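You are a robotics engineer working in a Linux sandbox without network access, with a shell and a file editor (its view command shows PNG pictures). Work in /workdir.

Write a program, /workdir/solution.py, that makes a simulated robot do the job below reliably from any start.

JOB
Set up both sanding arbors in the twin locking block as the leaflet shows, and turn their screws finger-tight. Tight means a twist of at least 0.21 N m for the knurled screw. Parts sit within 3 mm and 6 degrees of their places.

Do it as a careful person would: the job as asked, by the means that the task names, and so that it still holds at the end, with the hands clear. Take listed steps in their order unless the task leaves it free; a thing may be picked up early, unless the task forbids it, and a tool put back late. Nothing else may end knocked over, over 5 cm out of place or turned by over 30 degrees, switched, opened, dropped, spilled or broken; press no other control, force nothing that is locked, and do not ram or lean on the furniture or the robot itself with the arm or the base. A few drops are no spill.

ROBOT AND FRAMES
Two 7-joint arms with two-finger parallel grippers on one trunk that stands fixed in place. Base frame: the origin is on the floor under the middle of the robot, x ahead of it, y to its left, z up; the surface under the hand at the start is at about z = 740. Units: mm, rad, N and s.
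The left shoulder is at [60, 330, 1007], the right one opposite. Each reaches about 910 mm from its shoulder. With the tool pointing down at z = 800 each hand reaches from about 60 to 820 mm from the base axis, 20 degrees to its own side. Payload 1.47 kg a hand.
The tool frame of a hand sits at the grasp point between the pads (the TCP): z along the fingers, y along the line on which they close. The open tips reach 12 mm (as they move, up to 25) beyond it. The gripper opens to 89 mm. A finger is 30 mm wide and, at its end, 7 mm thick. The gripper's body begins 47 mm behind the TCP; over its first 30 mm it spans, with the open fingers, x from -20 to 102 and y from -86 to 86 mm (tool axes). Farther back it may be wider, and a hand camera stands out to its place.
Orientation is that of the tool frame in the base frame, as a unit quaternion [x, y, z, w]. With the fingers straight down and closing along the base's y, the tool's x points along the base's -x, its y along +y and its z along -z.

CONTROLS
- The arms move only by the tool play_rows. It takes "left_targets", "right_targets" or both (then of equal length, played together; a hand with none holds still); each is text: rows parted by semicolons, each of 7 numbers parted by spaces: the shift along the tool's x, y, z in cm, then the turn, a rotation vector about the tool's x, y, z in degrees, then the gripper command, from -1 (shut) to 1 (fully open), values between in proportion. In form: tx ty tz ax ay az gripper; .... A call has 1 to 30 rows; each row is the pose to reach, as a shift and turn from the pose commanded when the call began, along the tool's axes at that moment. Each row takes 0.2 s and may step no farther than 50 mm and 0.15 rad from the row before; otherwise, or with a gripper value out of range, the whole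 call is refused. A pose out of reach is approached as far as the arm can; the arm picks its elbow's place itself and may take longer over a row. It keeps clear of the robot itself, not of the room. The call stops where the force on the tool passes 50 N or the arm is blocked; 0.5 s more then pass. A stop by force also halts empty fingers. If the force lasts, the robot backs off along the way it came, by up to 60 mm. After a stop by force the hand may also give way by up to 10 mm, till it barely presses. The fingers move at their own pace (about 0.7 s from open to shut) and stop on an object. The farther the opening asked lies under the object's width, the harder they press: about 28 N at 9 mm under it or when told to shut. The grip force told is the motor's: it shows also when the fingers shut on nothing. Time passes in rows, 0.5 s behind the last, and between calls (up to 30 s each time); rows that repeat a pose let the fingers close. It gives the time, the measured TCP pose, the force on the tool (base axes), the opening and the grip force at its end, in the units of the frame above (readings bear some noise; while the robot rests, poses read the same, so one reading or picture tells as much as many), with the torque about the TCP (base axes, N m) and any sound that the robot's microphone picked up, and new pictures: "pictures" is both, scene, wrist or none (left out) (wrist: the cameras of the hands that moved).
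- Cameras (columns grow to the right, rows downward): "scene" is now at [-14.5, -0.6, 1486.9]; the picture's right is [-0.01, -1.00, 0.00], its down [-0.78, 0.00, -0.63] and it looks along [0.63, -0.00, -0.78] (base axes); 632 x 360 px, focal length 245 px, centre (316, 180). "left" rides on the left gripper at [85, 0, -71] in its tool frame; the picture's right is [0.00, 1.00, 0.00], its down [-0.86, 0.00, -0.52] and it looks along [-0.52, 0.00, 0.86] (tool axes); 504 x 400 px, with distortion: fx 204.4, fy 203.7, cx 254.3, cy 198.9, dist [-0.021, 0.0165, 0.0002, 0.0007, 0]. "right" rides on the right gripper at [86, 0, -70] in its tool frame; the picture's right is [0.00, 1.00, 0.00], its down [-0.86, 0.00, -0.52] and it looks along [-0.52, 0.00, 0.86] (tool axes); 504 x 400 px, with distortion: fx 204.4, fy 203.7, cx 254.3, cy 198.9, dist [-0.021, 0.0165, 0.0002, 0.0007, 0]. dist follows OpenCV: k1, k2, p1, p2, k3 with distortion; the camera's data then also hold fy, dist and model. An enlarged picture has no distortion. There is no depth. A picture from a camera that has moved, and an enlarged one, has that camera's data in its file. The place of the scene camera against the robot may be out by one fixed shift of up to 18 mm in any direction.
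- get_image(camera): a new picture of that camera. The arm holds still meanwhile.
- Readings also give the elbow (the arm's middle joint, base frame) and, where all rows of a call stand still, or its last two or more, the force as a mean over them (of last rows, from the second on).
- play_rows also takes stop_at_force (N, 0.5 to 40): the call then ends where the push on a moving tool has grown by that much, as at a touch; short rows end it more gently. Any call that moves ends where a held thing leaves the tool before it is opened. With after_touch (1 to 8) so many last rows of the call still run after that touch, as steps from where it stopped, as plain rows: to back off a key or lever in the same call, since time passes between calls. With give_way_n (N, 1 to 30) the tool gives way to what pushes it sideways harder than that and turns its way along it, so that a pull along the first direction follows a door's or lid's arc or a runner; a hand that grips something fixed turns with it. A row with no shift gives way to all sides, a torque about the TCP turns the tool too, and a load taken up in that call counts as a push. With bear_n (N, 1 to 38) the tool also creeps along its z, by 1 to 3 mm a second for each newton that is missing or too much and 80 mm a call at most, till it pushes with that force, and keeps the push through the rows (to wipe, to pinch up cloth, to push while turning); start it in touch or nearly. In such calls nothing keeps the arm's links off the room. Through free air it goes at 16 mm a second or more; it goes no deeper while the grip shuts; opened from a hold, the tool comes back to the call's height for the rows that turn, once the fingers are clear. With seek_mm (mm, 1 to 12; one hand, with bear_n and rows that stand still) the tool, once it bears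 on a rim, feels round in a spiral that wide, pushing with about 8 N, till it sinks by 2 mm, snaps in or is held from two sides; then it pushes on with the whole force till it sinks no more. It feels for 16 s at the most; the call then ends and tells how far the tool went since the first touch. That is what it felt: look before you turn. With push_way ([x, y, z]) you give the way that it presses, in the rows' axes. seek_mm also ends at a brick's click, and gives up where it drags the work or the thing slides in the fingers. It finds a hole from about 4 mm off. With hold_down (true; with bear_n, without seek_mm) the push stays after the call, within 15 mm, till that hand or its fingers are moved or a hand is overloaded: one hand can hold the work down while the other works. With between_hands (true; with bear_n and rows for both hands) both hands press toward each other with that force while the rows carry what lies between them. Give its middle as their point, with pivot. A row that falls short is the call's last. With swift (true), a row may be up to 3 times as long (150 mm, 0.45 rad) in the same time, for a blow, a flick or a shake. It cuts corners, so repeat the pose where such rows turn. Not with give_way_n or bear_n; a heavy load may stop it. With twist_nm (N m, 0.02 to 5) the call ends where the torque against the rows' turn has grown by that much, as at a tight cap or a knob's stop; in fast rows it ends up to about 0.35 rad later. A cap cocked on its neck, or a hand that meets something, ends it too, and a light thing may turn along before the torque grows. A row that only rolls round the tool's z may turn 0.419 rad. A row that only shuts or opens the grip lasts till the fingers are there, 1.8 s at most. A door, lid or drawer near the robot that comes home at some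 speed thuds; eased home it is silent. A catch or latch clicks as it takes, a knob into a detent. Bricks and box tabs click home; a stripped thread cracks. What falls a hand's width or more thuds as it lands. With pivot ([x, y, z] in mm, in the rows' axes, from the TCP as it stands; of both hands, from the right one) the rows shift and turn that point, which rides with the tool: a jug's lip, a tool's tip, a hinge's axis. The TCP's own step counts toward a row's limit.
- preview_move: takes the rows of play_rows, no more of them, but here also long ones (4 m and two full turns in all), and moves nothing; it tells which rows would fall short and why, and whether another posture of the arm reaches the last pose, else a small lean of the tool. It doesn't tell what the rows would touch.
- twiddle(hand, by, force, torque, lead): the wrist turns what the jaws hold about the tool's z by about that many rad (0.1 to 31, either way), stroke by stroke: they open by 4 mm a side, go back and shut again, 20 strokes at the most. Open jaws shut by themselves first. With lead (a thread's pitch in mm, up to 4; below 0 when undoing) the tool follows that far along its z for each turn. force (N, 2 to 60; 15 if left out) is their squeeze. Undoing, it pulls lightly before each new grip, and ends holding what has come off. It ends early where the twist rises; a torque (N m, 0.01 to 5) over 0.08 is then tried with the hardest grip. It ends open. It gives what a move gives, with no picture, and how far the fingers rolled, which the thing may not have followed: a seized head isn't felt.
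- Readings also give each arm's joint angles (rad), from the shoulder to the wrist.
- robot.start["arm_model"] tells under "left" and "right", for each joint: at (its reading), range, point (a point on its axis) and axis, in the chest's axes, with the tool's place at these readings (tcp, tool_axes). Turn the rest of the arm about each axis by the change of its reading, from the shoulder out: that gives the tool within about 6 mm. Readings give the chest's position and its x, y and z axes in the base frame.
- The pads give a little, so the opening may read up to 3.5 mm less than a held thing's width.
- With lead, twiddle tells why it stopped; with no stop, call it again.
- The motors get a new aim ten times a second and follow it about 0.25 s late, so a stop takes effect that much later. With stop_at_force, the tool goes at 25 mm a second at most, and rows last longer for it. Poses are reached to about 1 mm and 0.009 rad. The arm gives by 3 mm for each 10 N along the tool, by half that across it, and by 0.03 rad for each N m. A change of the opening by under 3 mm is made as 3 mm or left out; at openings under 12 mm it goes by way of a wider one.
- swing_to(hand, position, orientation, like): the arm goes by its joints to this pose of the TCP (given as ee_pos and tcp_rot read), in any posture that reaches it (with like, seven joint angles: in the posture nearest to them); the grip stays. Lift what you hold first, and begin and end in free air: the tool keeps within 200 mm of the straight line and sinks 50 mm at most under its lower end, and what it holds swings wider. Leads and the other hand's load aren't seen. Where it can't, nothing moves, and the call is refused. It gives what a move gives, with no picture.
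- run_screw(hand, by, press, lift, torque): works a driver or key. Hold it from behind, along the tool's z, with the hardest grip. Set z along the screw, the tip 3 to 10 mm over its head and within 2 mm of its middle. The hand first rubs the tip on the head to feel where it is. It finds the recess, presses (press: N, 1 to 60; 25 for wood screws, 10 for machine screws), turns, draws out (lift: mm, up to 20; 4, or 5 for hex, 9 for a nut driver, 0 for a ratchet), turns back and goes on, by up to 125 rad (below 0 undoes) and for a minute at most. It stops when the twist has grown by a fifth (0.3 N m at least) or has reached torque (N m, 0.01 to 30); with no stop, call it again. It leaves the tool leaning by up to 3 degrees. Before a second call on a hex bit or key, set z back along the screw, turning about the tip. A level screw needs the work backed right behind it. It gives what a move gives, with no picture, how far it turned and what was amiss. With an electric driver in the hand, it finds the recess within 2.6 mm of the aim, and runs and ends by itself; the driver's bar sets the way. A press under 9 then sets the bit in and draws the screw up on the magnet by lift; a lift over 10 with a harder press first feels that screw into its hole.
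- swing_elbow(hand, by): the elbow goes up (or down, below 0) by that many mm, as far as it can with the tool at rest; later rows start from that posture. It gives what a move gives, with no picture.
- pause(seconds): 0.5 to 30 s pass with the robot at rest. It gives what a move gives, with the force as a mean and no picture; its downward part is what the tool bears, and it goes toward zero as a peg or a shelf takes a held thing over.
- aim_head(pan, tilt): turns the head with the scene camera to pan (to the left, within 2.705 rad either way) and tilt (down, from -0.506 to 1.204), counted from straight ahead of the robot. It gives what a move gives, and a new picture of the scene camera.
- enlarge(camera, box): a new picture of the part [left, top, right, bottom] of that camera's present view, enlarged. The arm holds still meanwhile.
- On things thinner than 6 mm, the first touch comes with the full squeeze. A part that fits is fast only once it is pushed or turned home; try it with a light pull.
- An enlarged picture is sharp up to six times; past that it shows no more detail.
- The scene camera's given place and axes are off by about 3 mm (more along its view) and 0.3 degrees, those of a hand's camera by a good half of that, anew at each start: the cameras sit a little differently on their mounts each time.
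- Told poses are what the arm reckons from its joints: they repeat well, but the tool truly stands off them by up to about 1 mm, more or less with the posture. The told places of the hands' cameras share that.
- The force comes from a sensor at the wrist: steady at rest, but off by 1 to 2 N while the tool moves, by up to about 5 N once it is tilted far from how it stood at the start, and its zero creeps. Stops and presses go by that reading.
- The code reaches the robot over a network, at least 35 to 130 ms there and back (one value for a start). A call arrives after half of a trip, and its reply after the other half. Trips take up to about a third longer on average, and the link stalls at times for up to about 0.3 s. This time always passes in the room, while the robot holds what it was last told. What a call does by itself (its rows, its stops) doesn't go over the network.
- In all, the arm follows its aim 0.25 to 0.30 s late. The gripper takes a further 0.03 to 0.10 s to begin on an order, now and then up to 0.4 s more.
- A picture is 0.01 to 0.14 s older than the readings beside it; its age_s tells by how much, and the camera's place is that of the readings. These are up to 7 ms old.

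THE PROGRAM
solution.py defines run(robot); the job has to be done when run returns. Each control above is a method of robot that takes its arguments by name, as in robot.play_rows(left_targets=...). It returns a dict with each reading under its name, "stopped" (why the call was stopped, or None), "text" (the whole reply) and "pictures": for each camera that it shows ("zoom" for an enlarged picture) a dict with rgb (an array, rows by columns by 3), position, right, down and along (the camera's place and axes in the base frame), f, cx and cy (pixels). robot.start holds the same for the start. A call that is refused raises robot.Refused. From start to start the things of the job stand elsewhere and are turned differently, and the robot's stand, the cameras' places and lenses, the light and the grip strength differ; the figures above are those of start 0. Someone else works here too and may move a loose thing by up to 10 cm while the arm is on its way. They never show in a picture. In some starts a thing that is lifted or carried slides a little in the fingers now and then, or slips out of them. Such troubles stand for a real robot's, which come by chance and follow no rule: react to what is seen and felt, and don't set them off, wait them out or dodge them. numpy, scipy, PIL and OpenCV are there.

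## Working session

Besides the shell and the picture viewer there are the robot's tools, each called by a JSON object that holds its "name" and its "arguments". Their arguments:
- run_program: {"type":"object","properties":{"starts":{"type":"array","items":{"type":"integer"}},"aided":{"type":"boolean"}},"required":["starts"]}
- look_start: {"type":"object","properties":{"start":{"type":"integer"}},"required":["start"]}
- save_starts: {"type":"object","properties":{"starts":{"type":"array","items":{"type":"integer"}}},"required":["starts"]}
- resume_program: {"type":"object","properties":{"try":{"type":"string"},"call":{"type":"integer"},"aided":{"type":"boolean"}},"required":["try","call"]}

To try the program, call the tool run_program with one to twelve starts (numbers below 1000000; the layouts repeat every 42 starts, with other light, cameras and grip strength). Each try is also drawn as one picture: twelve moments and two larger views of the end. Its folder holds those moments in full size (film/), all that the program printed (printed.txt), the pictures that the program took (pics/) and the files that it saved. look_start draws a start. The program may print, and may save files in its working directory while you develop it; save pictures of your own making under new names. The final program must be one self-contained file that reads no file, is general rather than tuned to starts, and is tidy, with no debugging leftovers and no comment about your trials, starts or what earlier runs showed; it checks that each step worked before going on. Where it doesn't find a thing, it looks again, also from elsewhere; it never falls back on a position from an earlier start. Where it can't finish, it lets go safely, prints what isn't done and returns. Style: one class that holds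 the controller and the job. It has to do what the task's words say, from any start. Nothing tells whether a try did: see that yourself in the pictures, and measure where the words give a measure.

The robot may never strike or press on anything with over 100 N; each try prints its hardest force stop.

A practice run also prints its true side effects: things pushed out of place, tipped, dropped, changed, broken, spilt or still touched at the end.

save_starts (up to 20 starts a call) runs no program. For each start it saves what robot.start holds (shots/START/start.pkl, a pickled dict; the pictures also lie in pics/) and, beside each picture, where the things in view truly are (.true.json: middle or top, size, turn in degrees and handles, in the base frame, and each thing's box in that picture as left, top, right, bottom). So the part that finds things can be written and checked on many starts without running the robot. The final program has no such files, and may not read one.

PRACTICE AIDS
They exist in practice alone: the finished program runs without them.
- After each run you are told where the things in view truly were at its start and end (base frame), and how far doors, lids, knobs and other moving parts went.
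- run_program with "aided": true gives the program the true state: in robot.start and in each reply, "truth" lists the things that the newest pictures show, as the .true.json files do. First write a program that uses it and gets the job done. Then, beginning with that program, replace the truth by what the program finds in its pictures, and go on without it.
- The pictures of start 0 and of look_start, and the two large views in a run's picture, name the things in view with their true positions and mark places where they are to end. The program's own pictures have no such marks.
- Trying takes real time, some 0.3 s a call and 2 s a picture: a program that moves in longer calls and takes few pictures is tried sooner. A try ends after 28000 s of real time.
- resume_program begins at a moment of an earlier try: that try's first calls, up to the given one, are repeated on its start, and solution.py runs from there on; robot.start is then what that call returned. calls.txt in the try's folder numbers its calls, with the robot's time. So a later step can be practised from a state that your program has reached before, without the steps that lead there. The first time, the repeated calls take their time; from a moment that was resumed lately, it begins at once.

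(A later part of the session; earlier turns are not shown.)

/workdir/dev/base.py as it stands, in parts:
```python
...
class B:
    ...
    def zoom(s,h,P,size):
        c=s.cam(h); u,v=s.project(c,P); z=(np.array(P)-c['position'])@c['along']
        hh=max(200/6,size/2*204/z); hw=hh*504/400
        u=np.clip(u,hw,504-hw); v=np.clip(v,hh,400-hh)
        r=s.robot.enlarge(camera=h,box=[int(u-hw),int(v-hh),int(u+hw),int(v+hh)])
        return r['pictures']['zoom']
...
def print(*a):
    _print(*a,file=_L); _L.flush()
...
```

View /tmp/ev1.png

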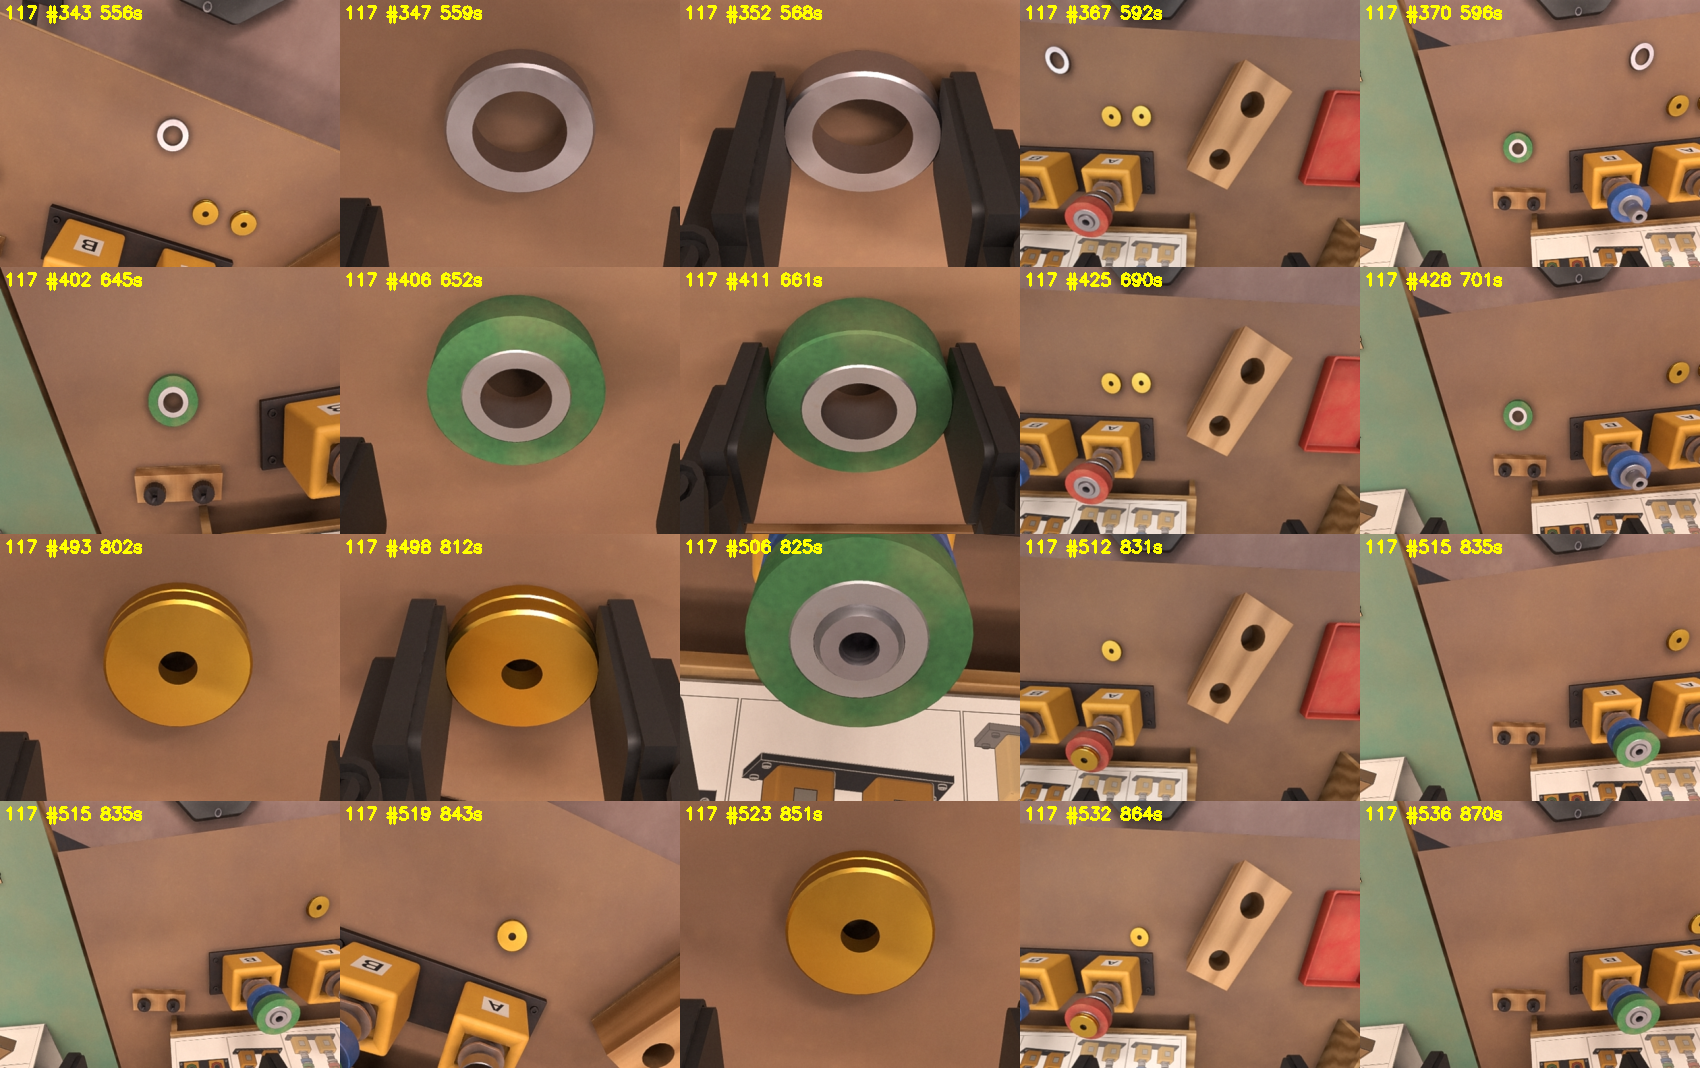

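View /tmp/ev2.png

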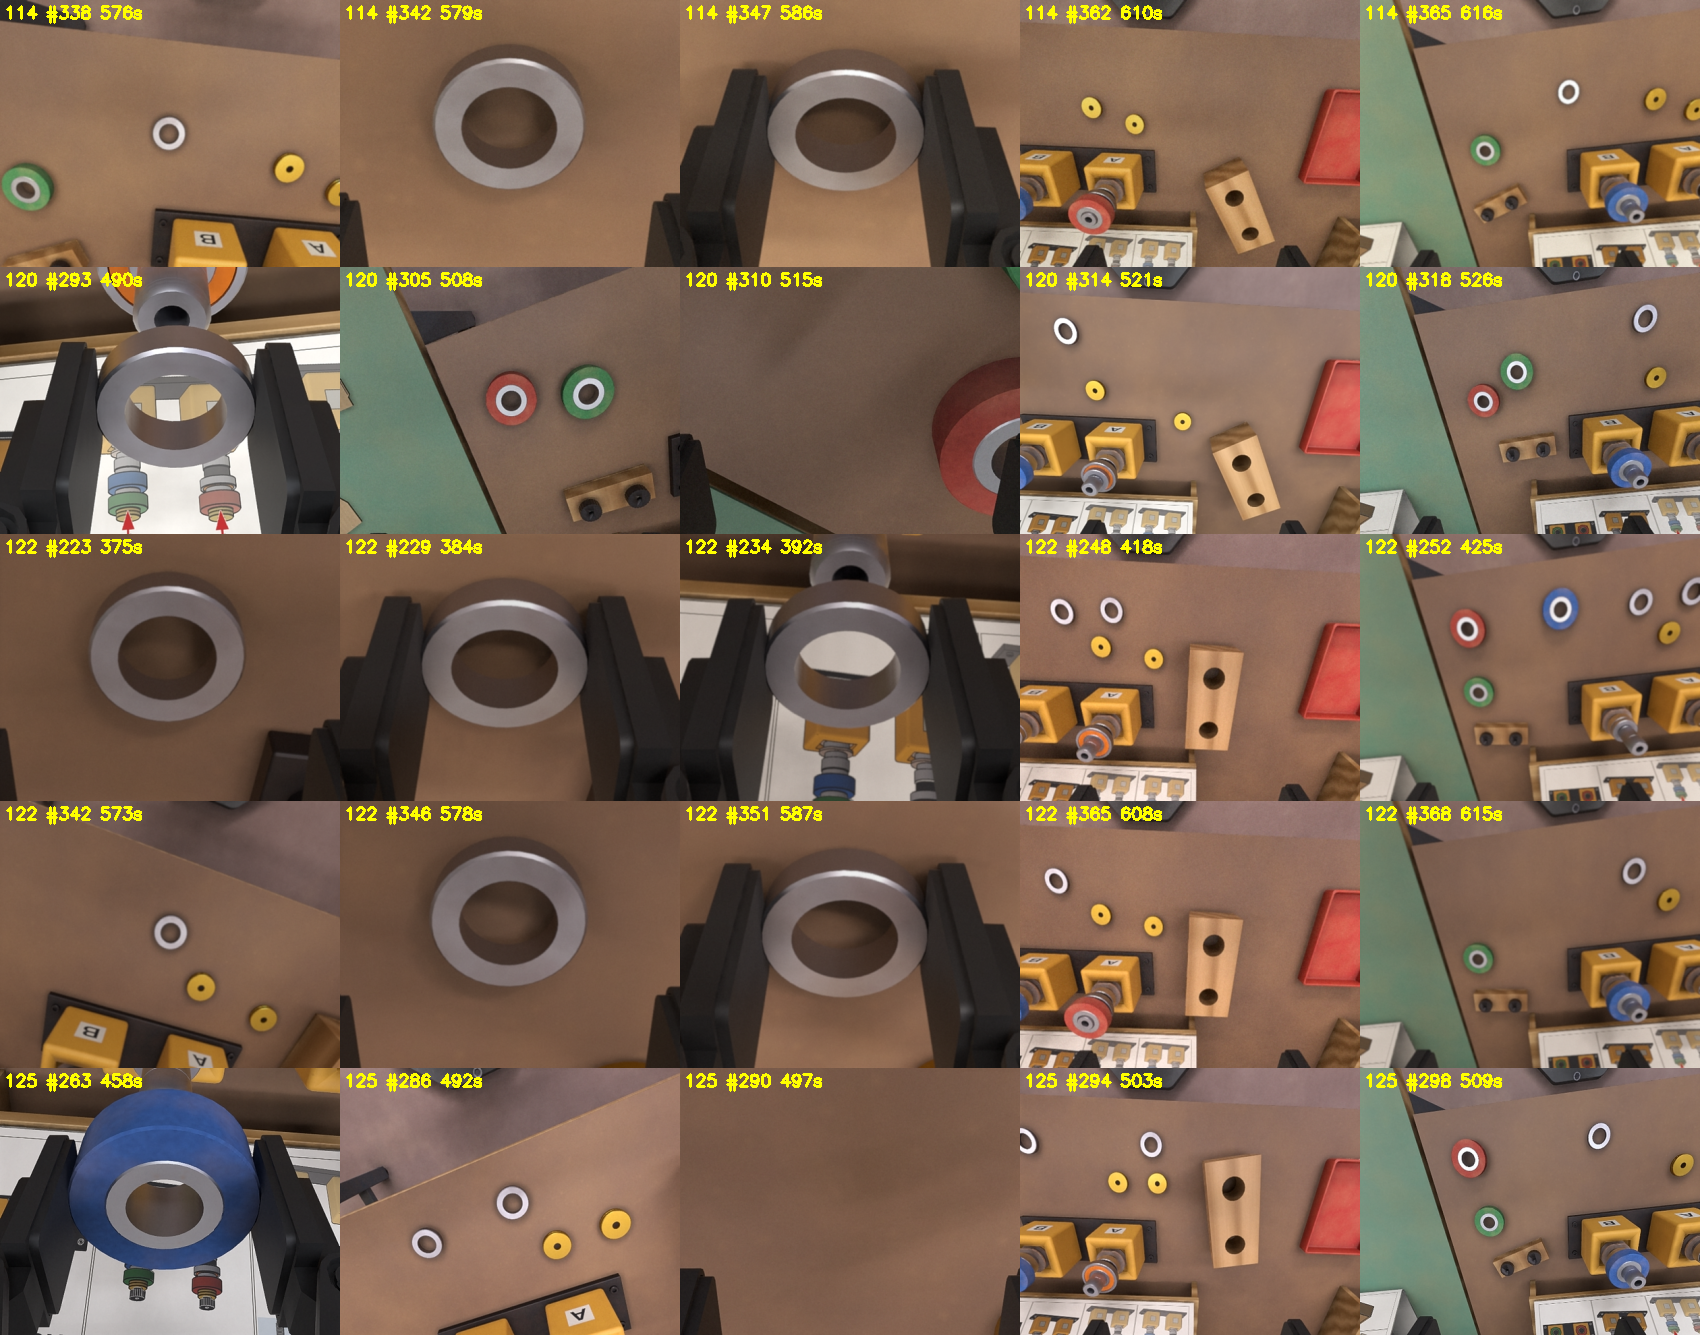

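```bash
cd /workdir; python3 - <<'E'
import glob,os
for s,n in ((114,347),(117,352),(117,411),(117,498),(122,351),(122,234),(115,None)):
    run=f'/workdir/runs/054_start{s}'
    C=[l.split() for l in open(run+'/calls.txt') if l[0].isdigit()]
    E=[i for i,c in enumerate(C) if c[3]=='enlarge']
    N=sorted(int(os.path.basename(f).split('_')[0]) for f in glob.glob(run+'/pics/*zoom.json'))
    if n is None: continue
    i=E[N.index(n)]; j=E[N.index(n)+1]
    print(s,n,'call',C[i][0],[f"{C[k][3][0]}{float(C[k][1])-float(C[k-1][1]):.1f}" for k in range(i+1,j+1)])
E
sed -n '/def line_up/,/def check_washer/p' solution.py
```

```text
114 347 call 306 ['p1.4', 'p1.5', 'p2.8', 'p1.3', 'p2.0', 'p0.9', 'p0.9', 'p3.5', 'p1.8', 'p1.0', 'p3.6', 'p2.6', 'p0.8', 'e0.1']
117 352 call 312 ['p1.7', 'p1.4', 'p2.8', 'p1.3', 'p2.2', 'p0.8', 'p0.7', 'p3.4', 'p1.8', 'p0.8', 'p3.5', 'p2.7', 'p0.8', 'e0.1']
117 411 call 368 ['p3.5', 'p1.2', 'p1.3', 'p2.2', 'p0.9', 'p0.8', 'p2.6', 'p1.0', 'p0.8', 'p3.4', 'p2.7', 'p0.8', 'e0.1']
117 498 call 451 ['p1.8', 'p1.4', 'p2.6', 'p1.3', 'p2.2', 'p0.7', 'p0.8', 'e0.1']
122 351 call 310 ['p3.1', 'p1.5', 'p1.4', 'p2.3', 'p0.9', 'p0.9', 'p3.4', 'p1.9', 'p1.0', 'p3.5', 'p2.8', 'p0.9', 'e0.1']
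122 234 call 201 ['p1.2', 'p4.1', 'p1.2', 'p2.3', 'p1.4', 'p0.9', 'p4.7', 'p2.1', 'p0.9', 'p3.5', 'p2.6', 'p0.9', 'e0.1']
    def line_up(self, hand, name, kind, mouth, length):
        """Brings the held part's lower end just over the mouth; returns the TCP's height over that end."""
        held = self.held[hand]
        steep = abs(held["upright"]) > 36
        yaw, lean = self.arbor_stance(hand, name, held["upright"] if steep else held["lean"])
        over = TRAVEL_Z + 80 if steep else TRAVEL_Z - 15
        self.rise(hand, over, step=25)
        self.travel(hand, self.arbor_top(name) + (64 if kind == "screw" else 52) * UP, yaw, lean, over=over)
        seen, tipped = (held["seen"], 0.0) if steep else self.view_held(hand, kind, held["seen"])
        tipped -= held["tipped"]
        if np.linalg.norm(seen - held["seen"]) < 0.8 and abs(tipped) < 1.5:
            seen, tipped = held["seen"], 0.0
        end = self.attitude(yaw, lean - tipped) @ (seen - held["bias"]) - length * UP
        self.move(hand, mouth - end + 7 * UP, yaw, lean - tipped, step=20)
        return -end[2]

    def slide_on(self, hand, name, kind):
        """Lowers the held part down the spindle; feels for the way in, and turns the part where it binds."""
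        spindle, seat = self.spindles[hand][name], self.stack_top_height(name)
        seated = seat + self.line_up(hand, name, kind, spindle, PARTS[kind]["height"])
        entered = max(1.5, ARBOR_SEATED_TOP - (7 if "drum" in kind else 13) - seat)
        gap = self.lower(hand, seated - 1.5, 7) - 1.5
        for _ in range(2):
            if gap > entered:
                self.press(hand, 7, seek_mm=3)
                gap = self.place_of(hand)[2] - seated
        if not -8 < gap <= entered + 1:
            raise Setback(f"the {kind} does not go onto the spindle")
        if kind != "washer":
            self.work_down(hand, spindle, seated)

    def work_down(self, hand, spindle, seated):
        """Turns the gripped part and lowers it, by turns, until the hand is down at the height seated."""
        for twist in (15, 8, 15, 8):
            if self.place_of(hand)[2] > seated + 2:
                self.swivel(hand, spindle, SIDE[hand] * twist)
                self.lower(hand, seated - 1.5, 8, step=3)

    def free_part(self, hand, name, kind, gap):
        """Takes hold of a part that is stuck so far above its place, and works it down."""
        spindle, part = self.spindles[hand][name], PARTS[kind]
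        yaw, lean = self.arbor_stance(hand, name)
        top = np.array([*spindle[:2], self.stack_top_height(name) + part["height"] + gap])
        grip = self.grip_place(kind, top, self.attitude(yaw, lean))
        self.rise(hand, ARBOR_SEATED_TOP + 52, step=20)
        self.set_fingers(hand, part["width"] + 12)
        self.move(hand, grip + 20 * UP, yaw, lean, step=10)
        self.descend(hand, grip)
        self.grip_in_place(hand, kind)
        self.work_down(hand, spindle, grip[2] - gap)
        self.set_fingers(hand, part["width"] + 12)

    def grip_in_place(self, hand, kind):
        """Shuts the fingers on a part that stays on its arbor."""
        self.grasp(hand, PARTS[kind]["width"], self.yaw_of(hand), 0.0, soft="drum" in kind)
        self.held[hand] = None

    def feel_part(self, hand, name, kind):
        """Sets the finger tips on the newest part, either side of the spindle; returns how far it stands proud."""
        top = self.stack_top_height(name) + PARTS[kind]["height"]
        yaw, lean = self.arbor_stance(hand, name)
        rot, tip = self.attitude(yaw, lean), self.tip_length(27.0)
        tips = np.array([*(tip * rot[:2, 2]), tip * rot[2, 2] - 15 * abs(rot[2, 0])])
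        self.rise(hand, ARBOR_SEATED_TOP + 52, step=20)
        self.opening[hand] = 27.0
        self.travel(hand, self.spindles[hand][name] + 26 * UP - tips, yaw, lean)
        self.stay(hand)
        return self.lower(hand, top - tips[2] - 5, 5) - 5

    def bring_home(self, hand, name, kind):
        """Feels whether the newest part is down; while it is not, turns it and presses on it."""
        gap = self.feel_part(hand, name, kind)
        for force in (12, 24, 36):
            if gap > SEATED_WITHIN:
                self.free_part(hand, name, kind, gap)
                gap = self.feel_part(hand, name, kind)
            if gap > SEATED_WITHIN:
                self.press(hand, force)
                gap = self.feel_part(hand, name, kind)
        self.rise(hand, ARBOR_SEATED_TOP + 52, step=20)
        if gap < -3.5:
            raise Astray(f"the {kind} is not on the spindle")
        if gap > SEATED_WITHIN:
            raise GiveUp(f"the {kind} is stuck on arbor {name}")

    def check_washer(self, hand, name):
```

View /workdir/runs/054_start117/film.png

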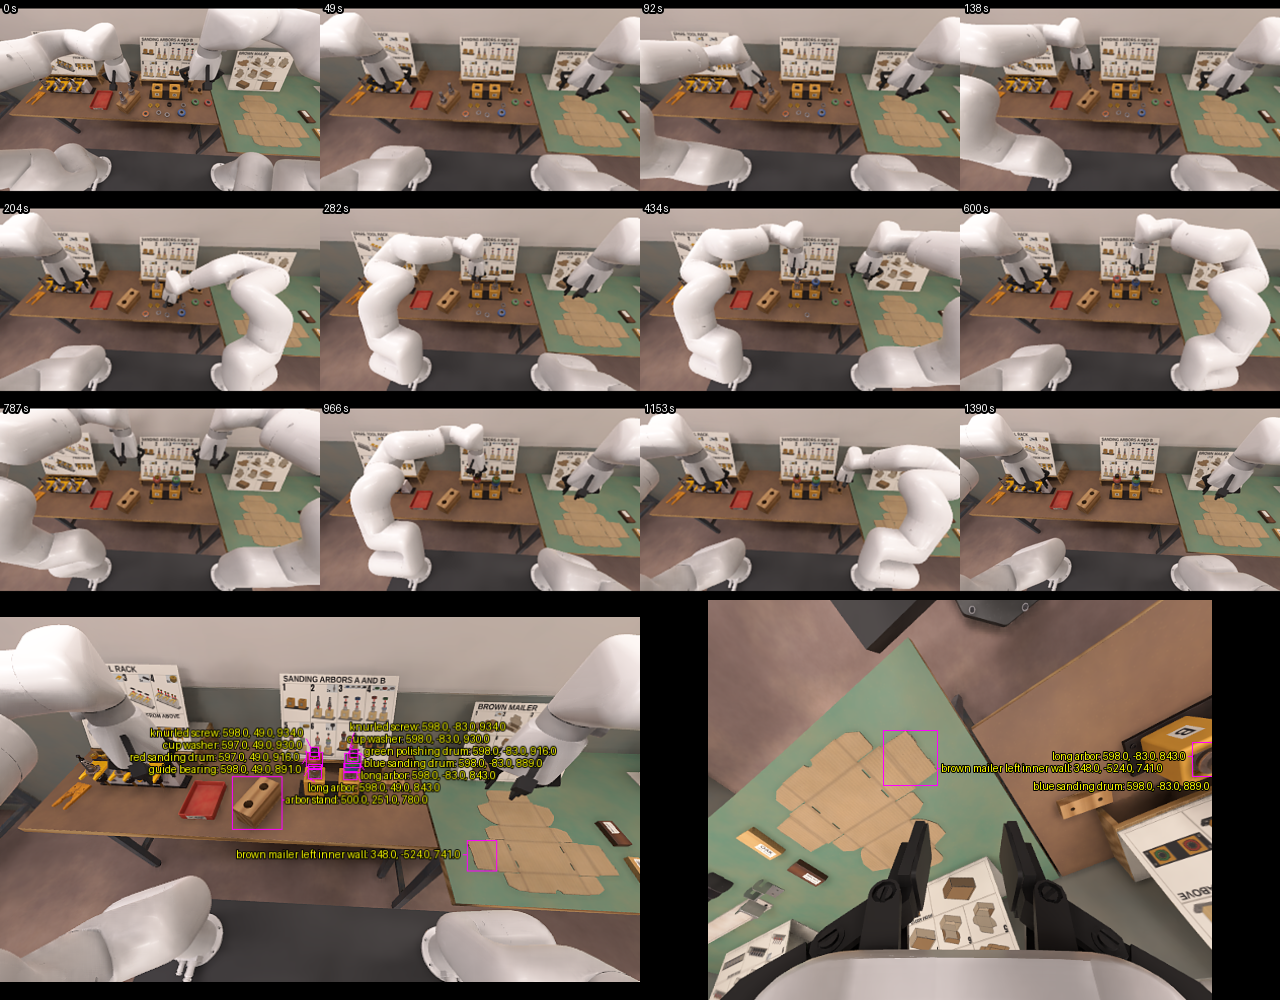

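```bash
cd /workdir; cmp solution.py runs/054_start125/solution.py && echo "solution.py is the file that ran"; grep -n -i "start [0-9]\|trial\|earlier run\|debug\|todo:" solution.py; grep -n "^import\|^from\|^class" solution.py
```

```text
solution.py is the file that ran
5:from contextlib import suppress
6:from functools import cache
7:from itertools import product
9:import cv2
10:import numpy as np
11:from scipy.ndimage import gaussian_filter1d, maximum_filter, uniform_filter1d
12:from scipy.optimize import least_squares
13:from scipy.spatial.transform import Rotation
98:class Setback(Exception):
102:class Missing(Setback):
106:class Slipped(Missing):
110:class Astray(Missing):
114:class GiveUp(Exception):
118:class ArborJob:
```

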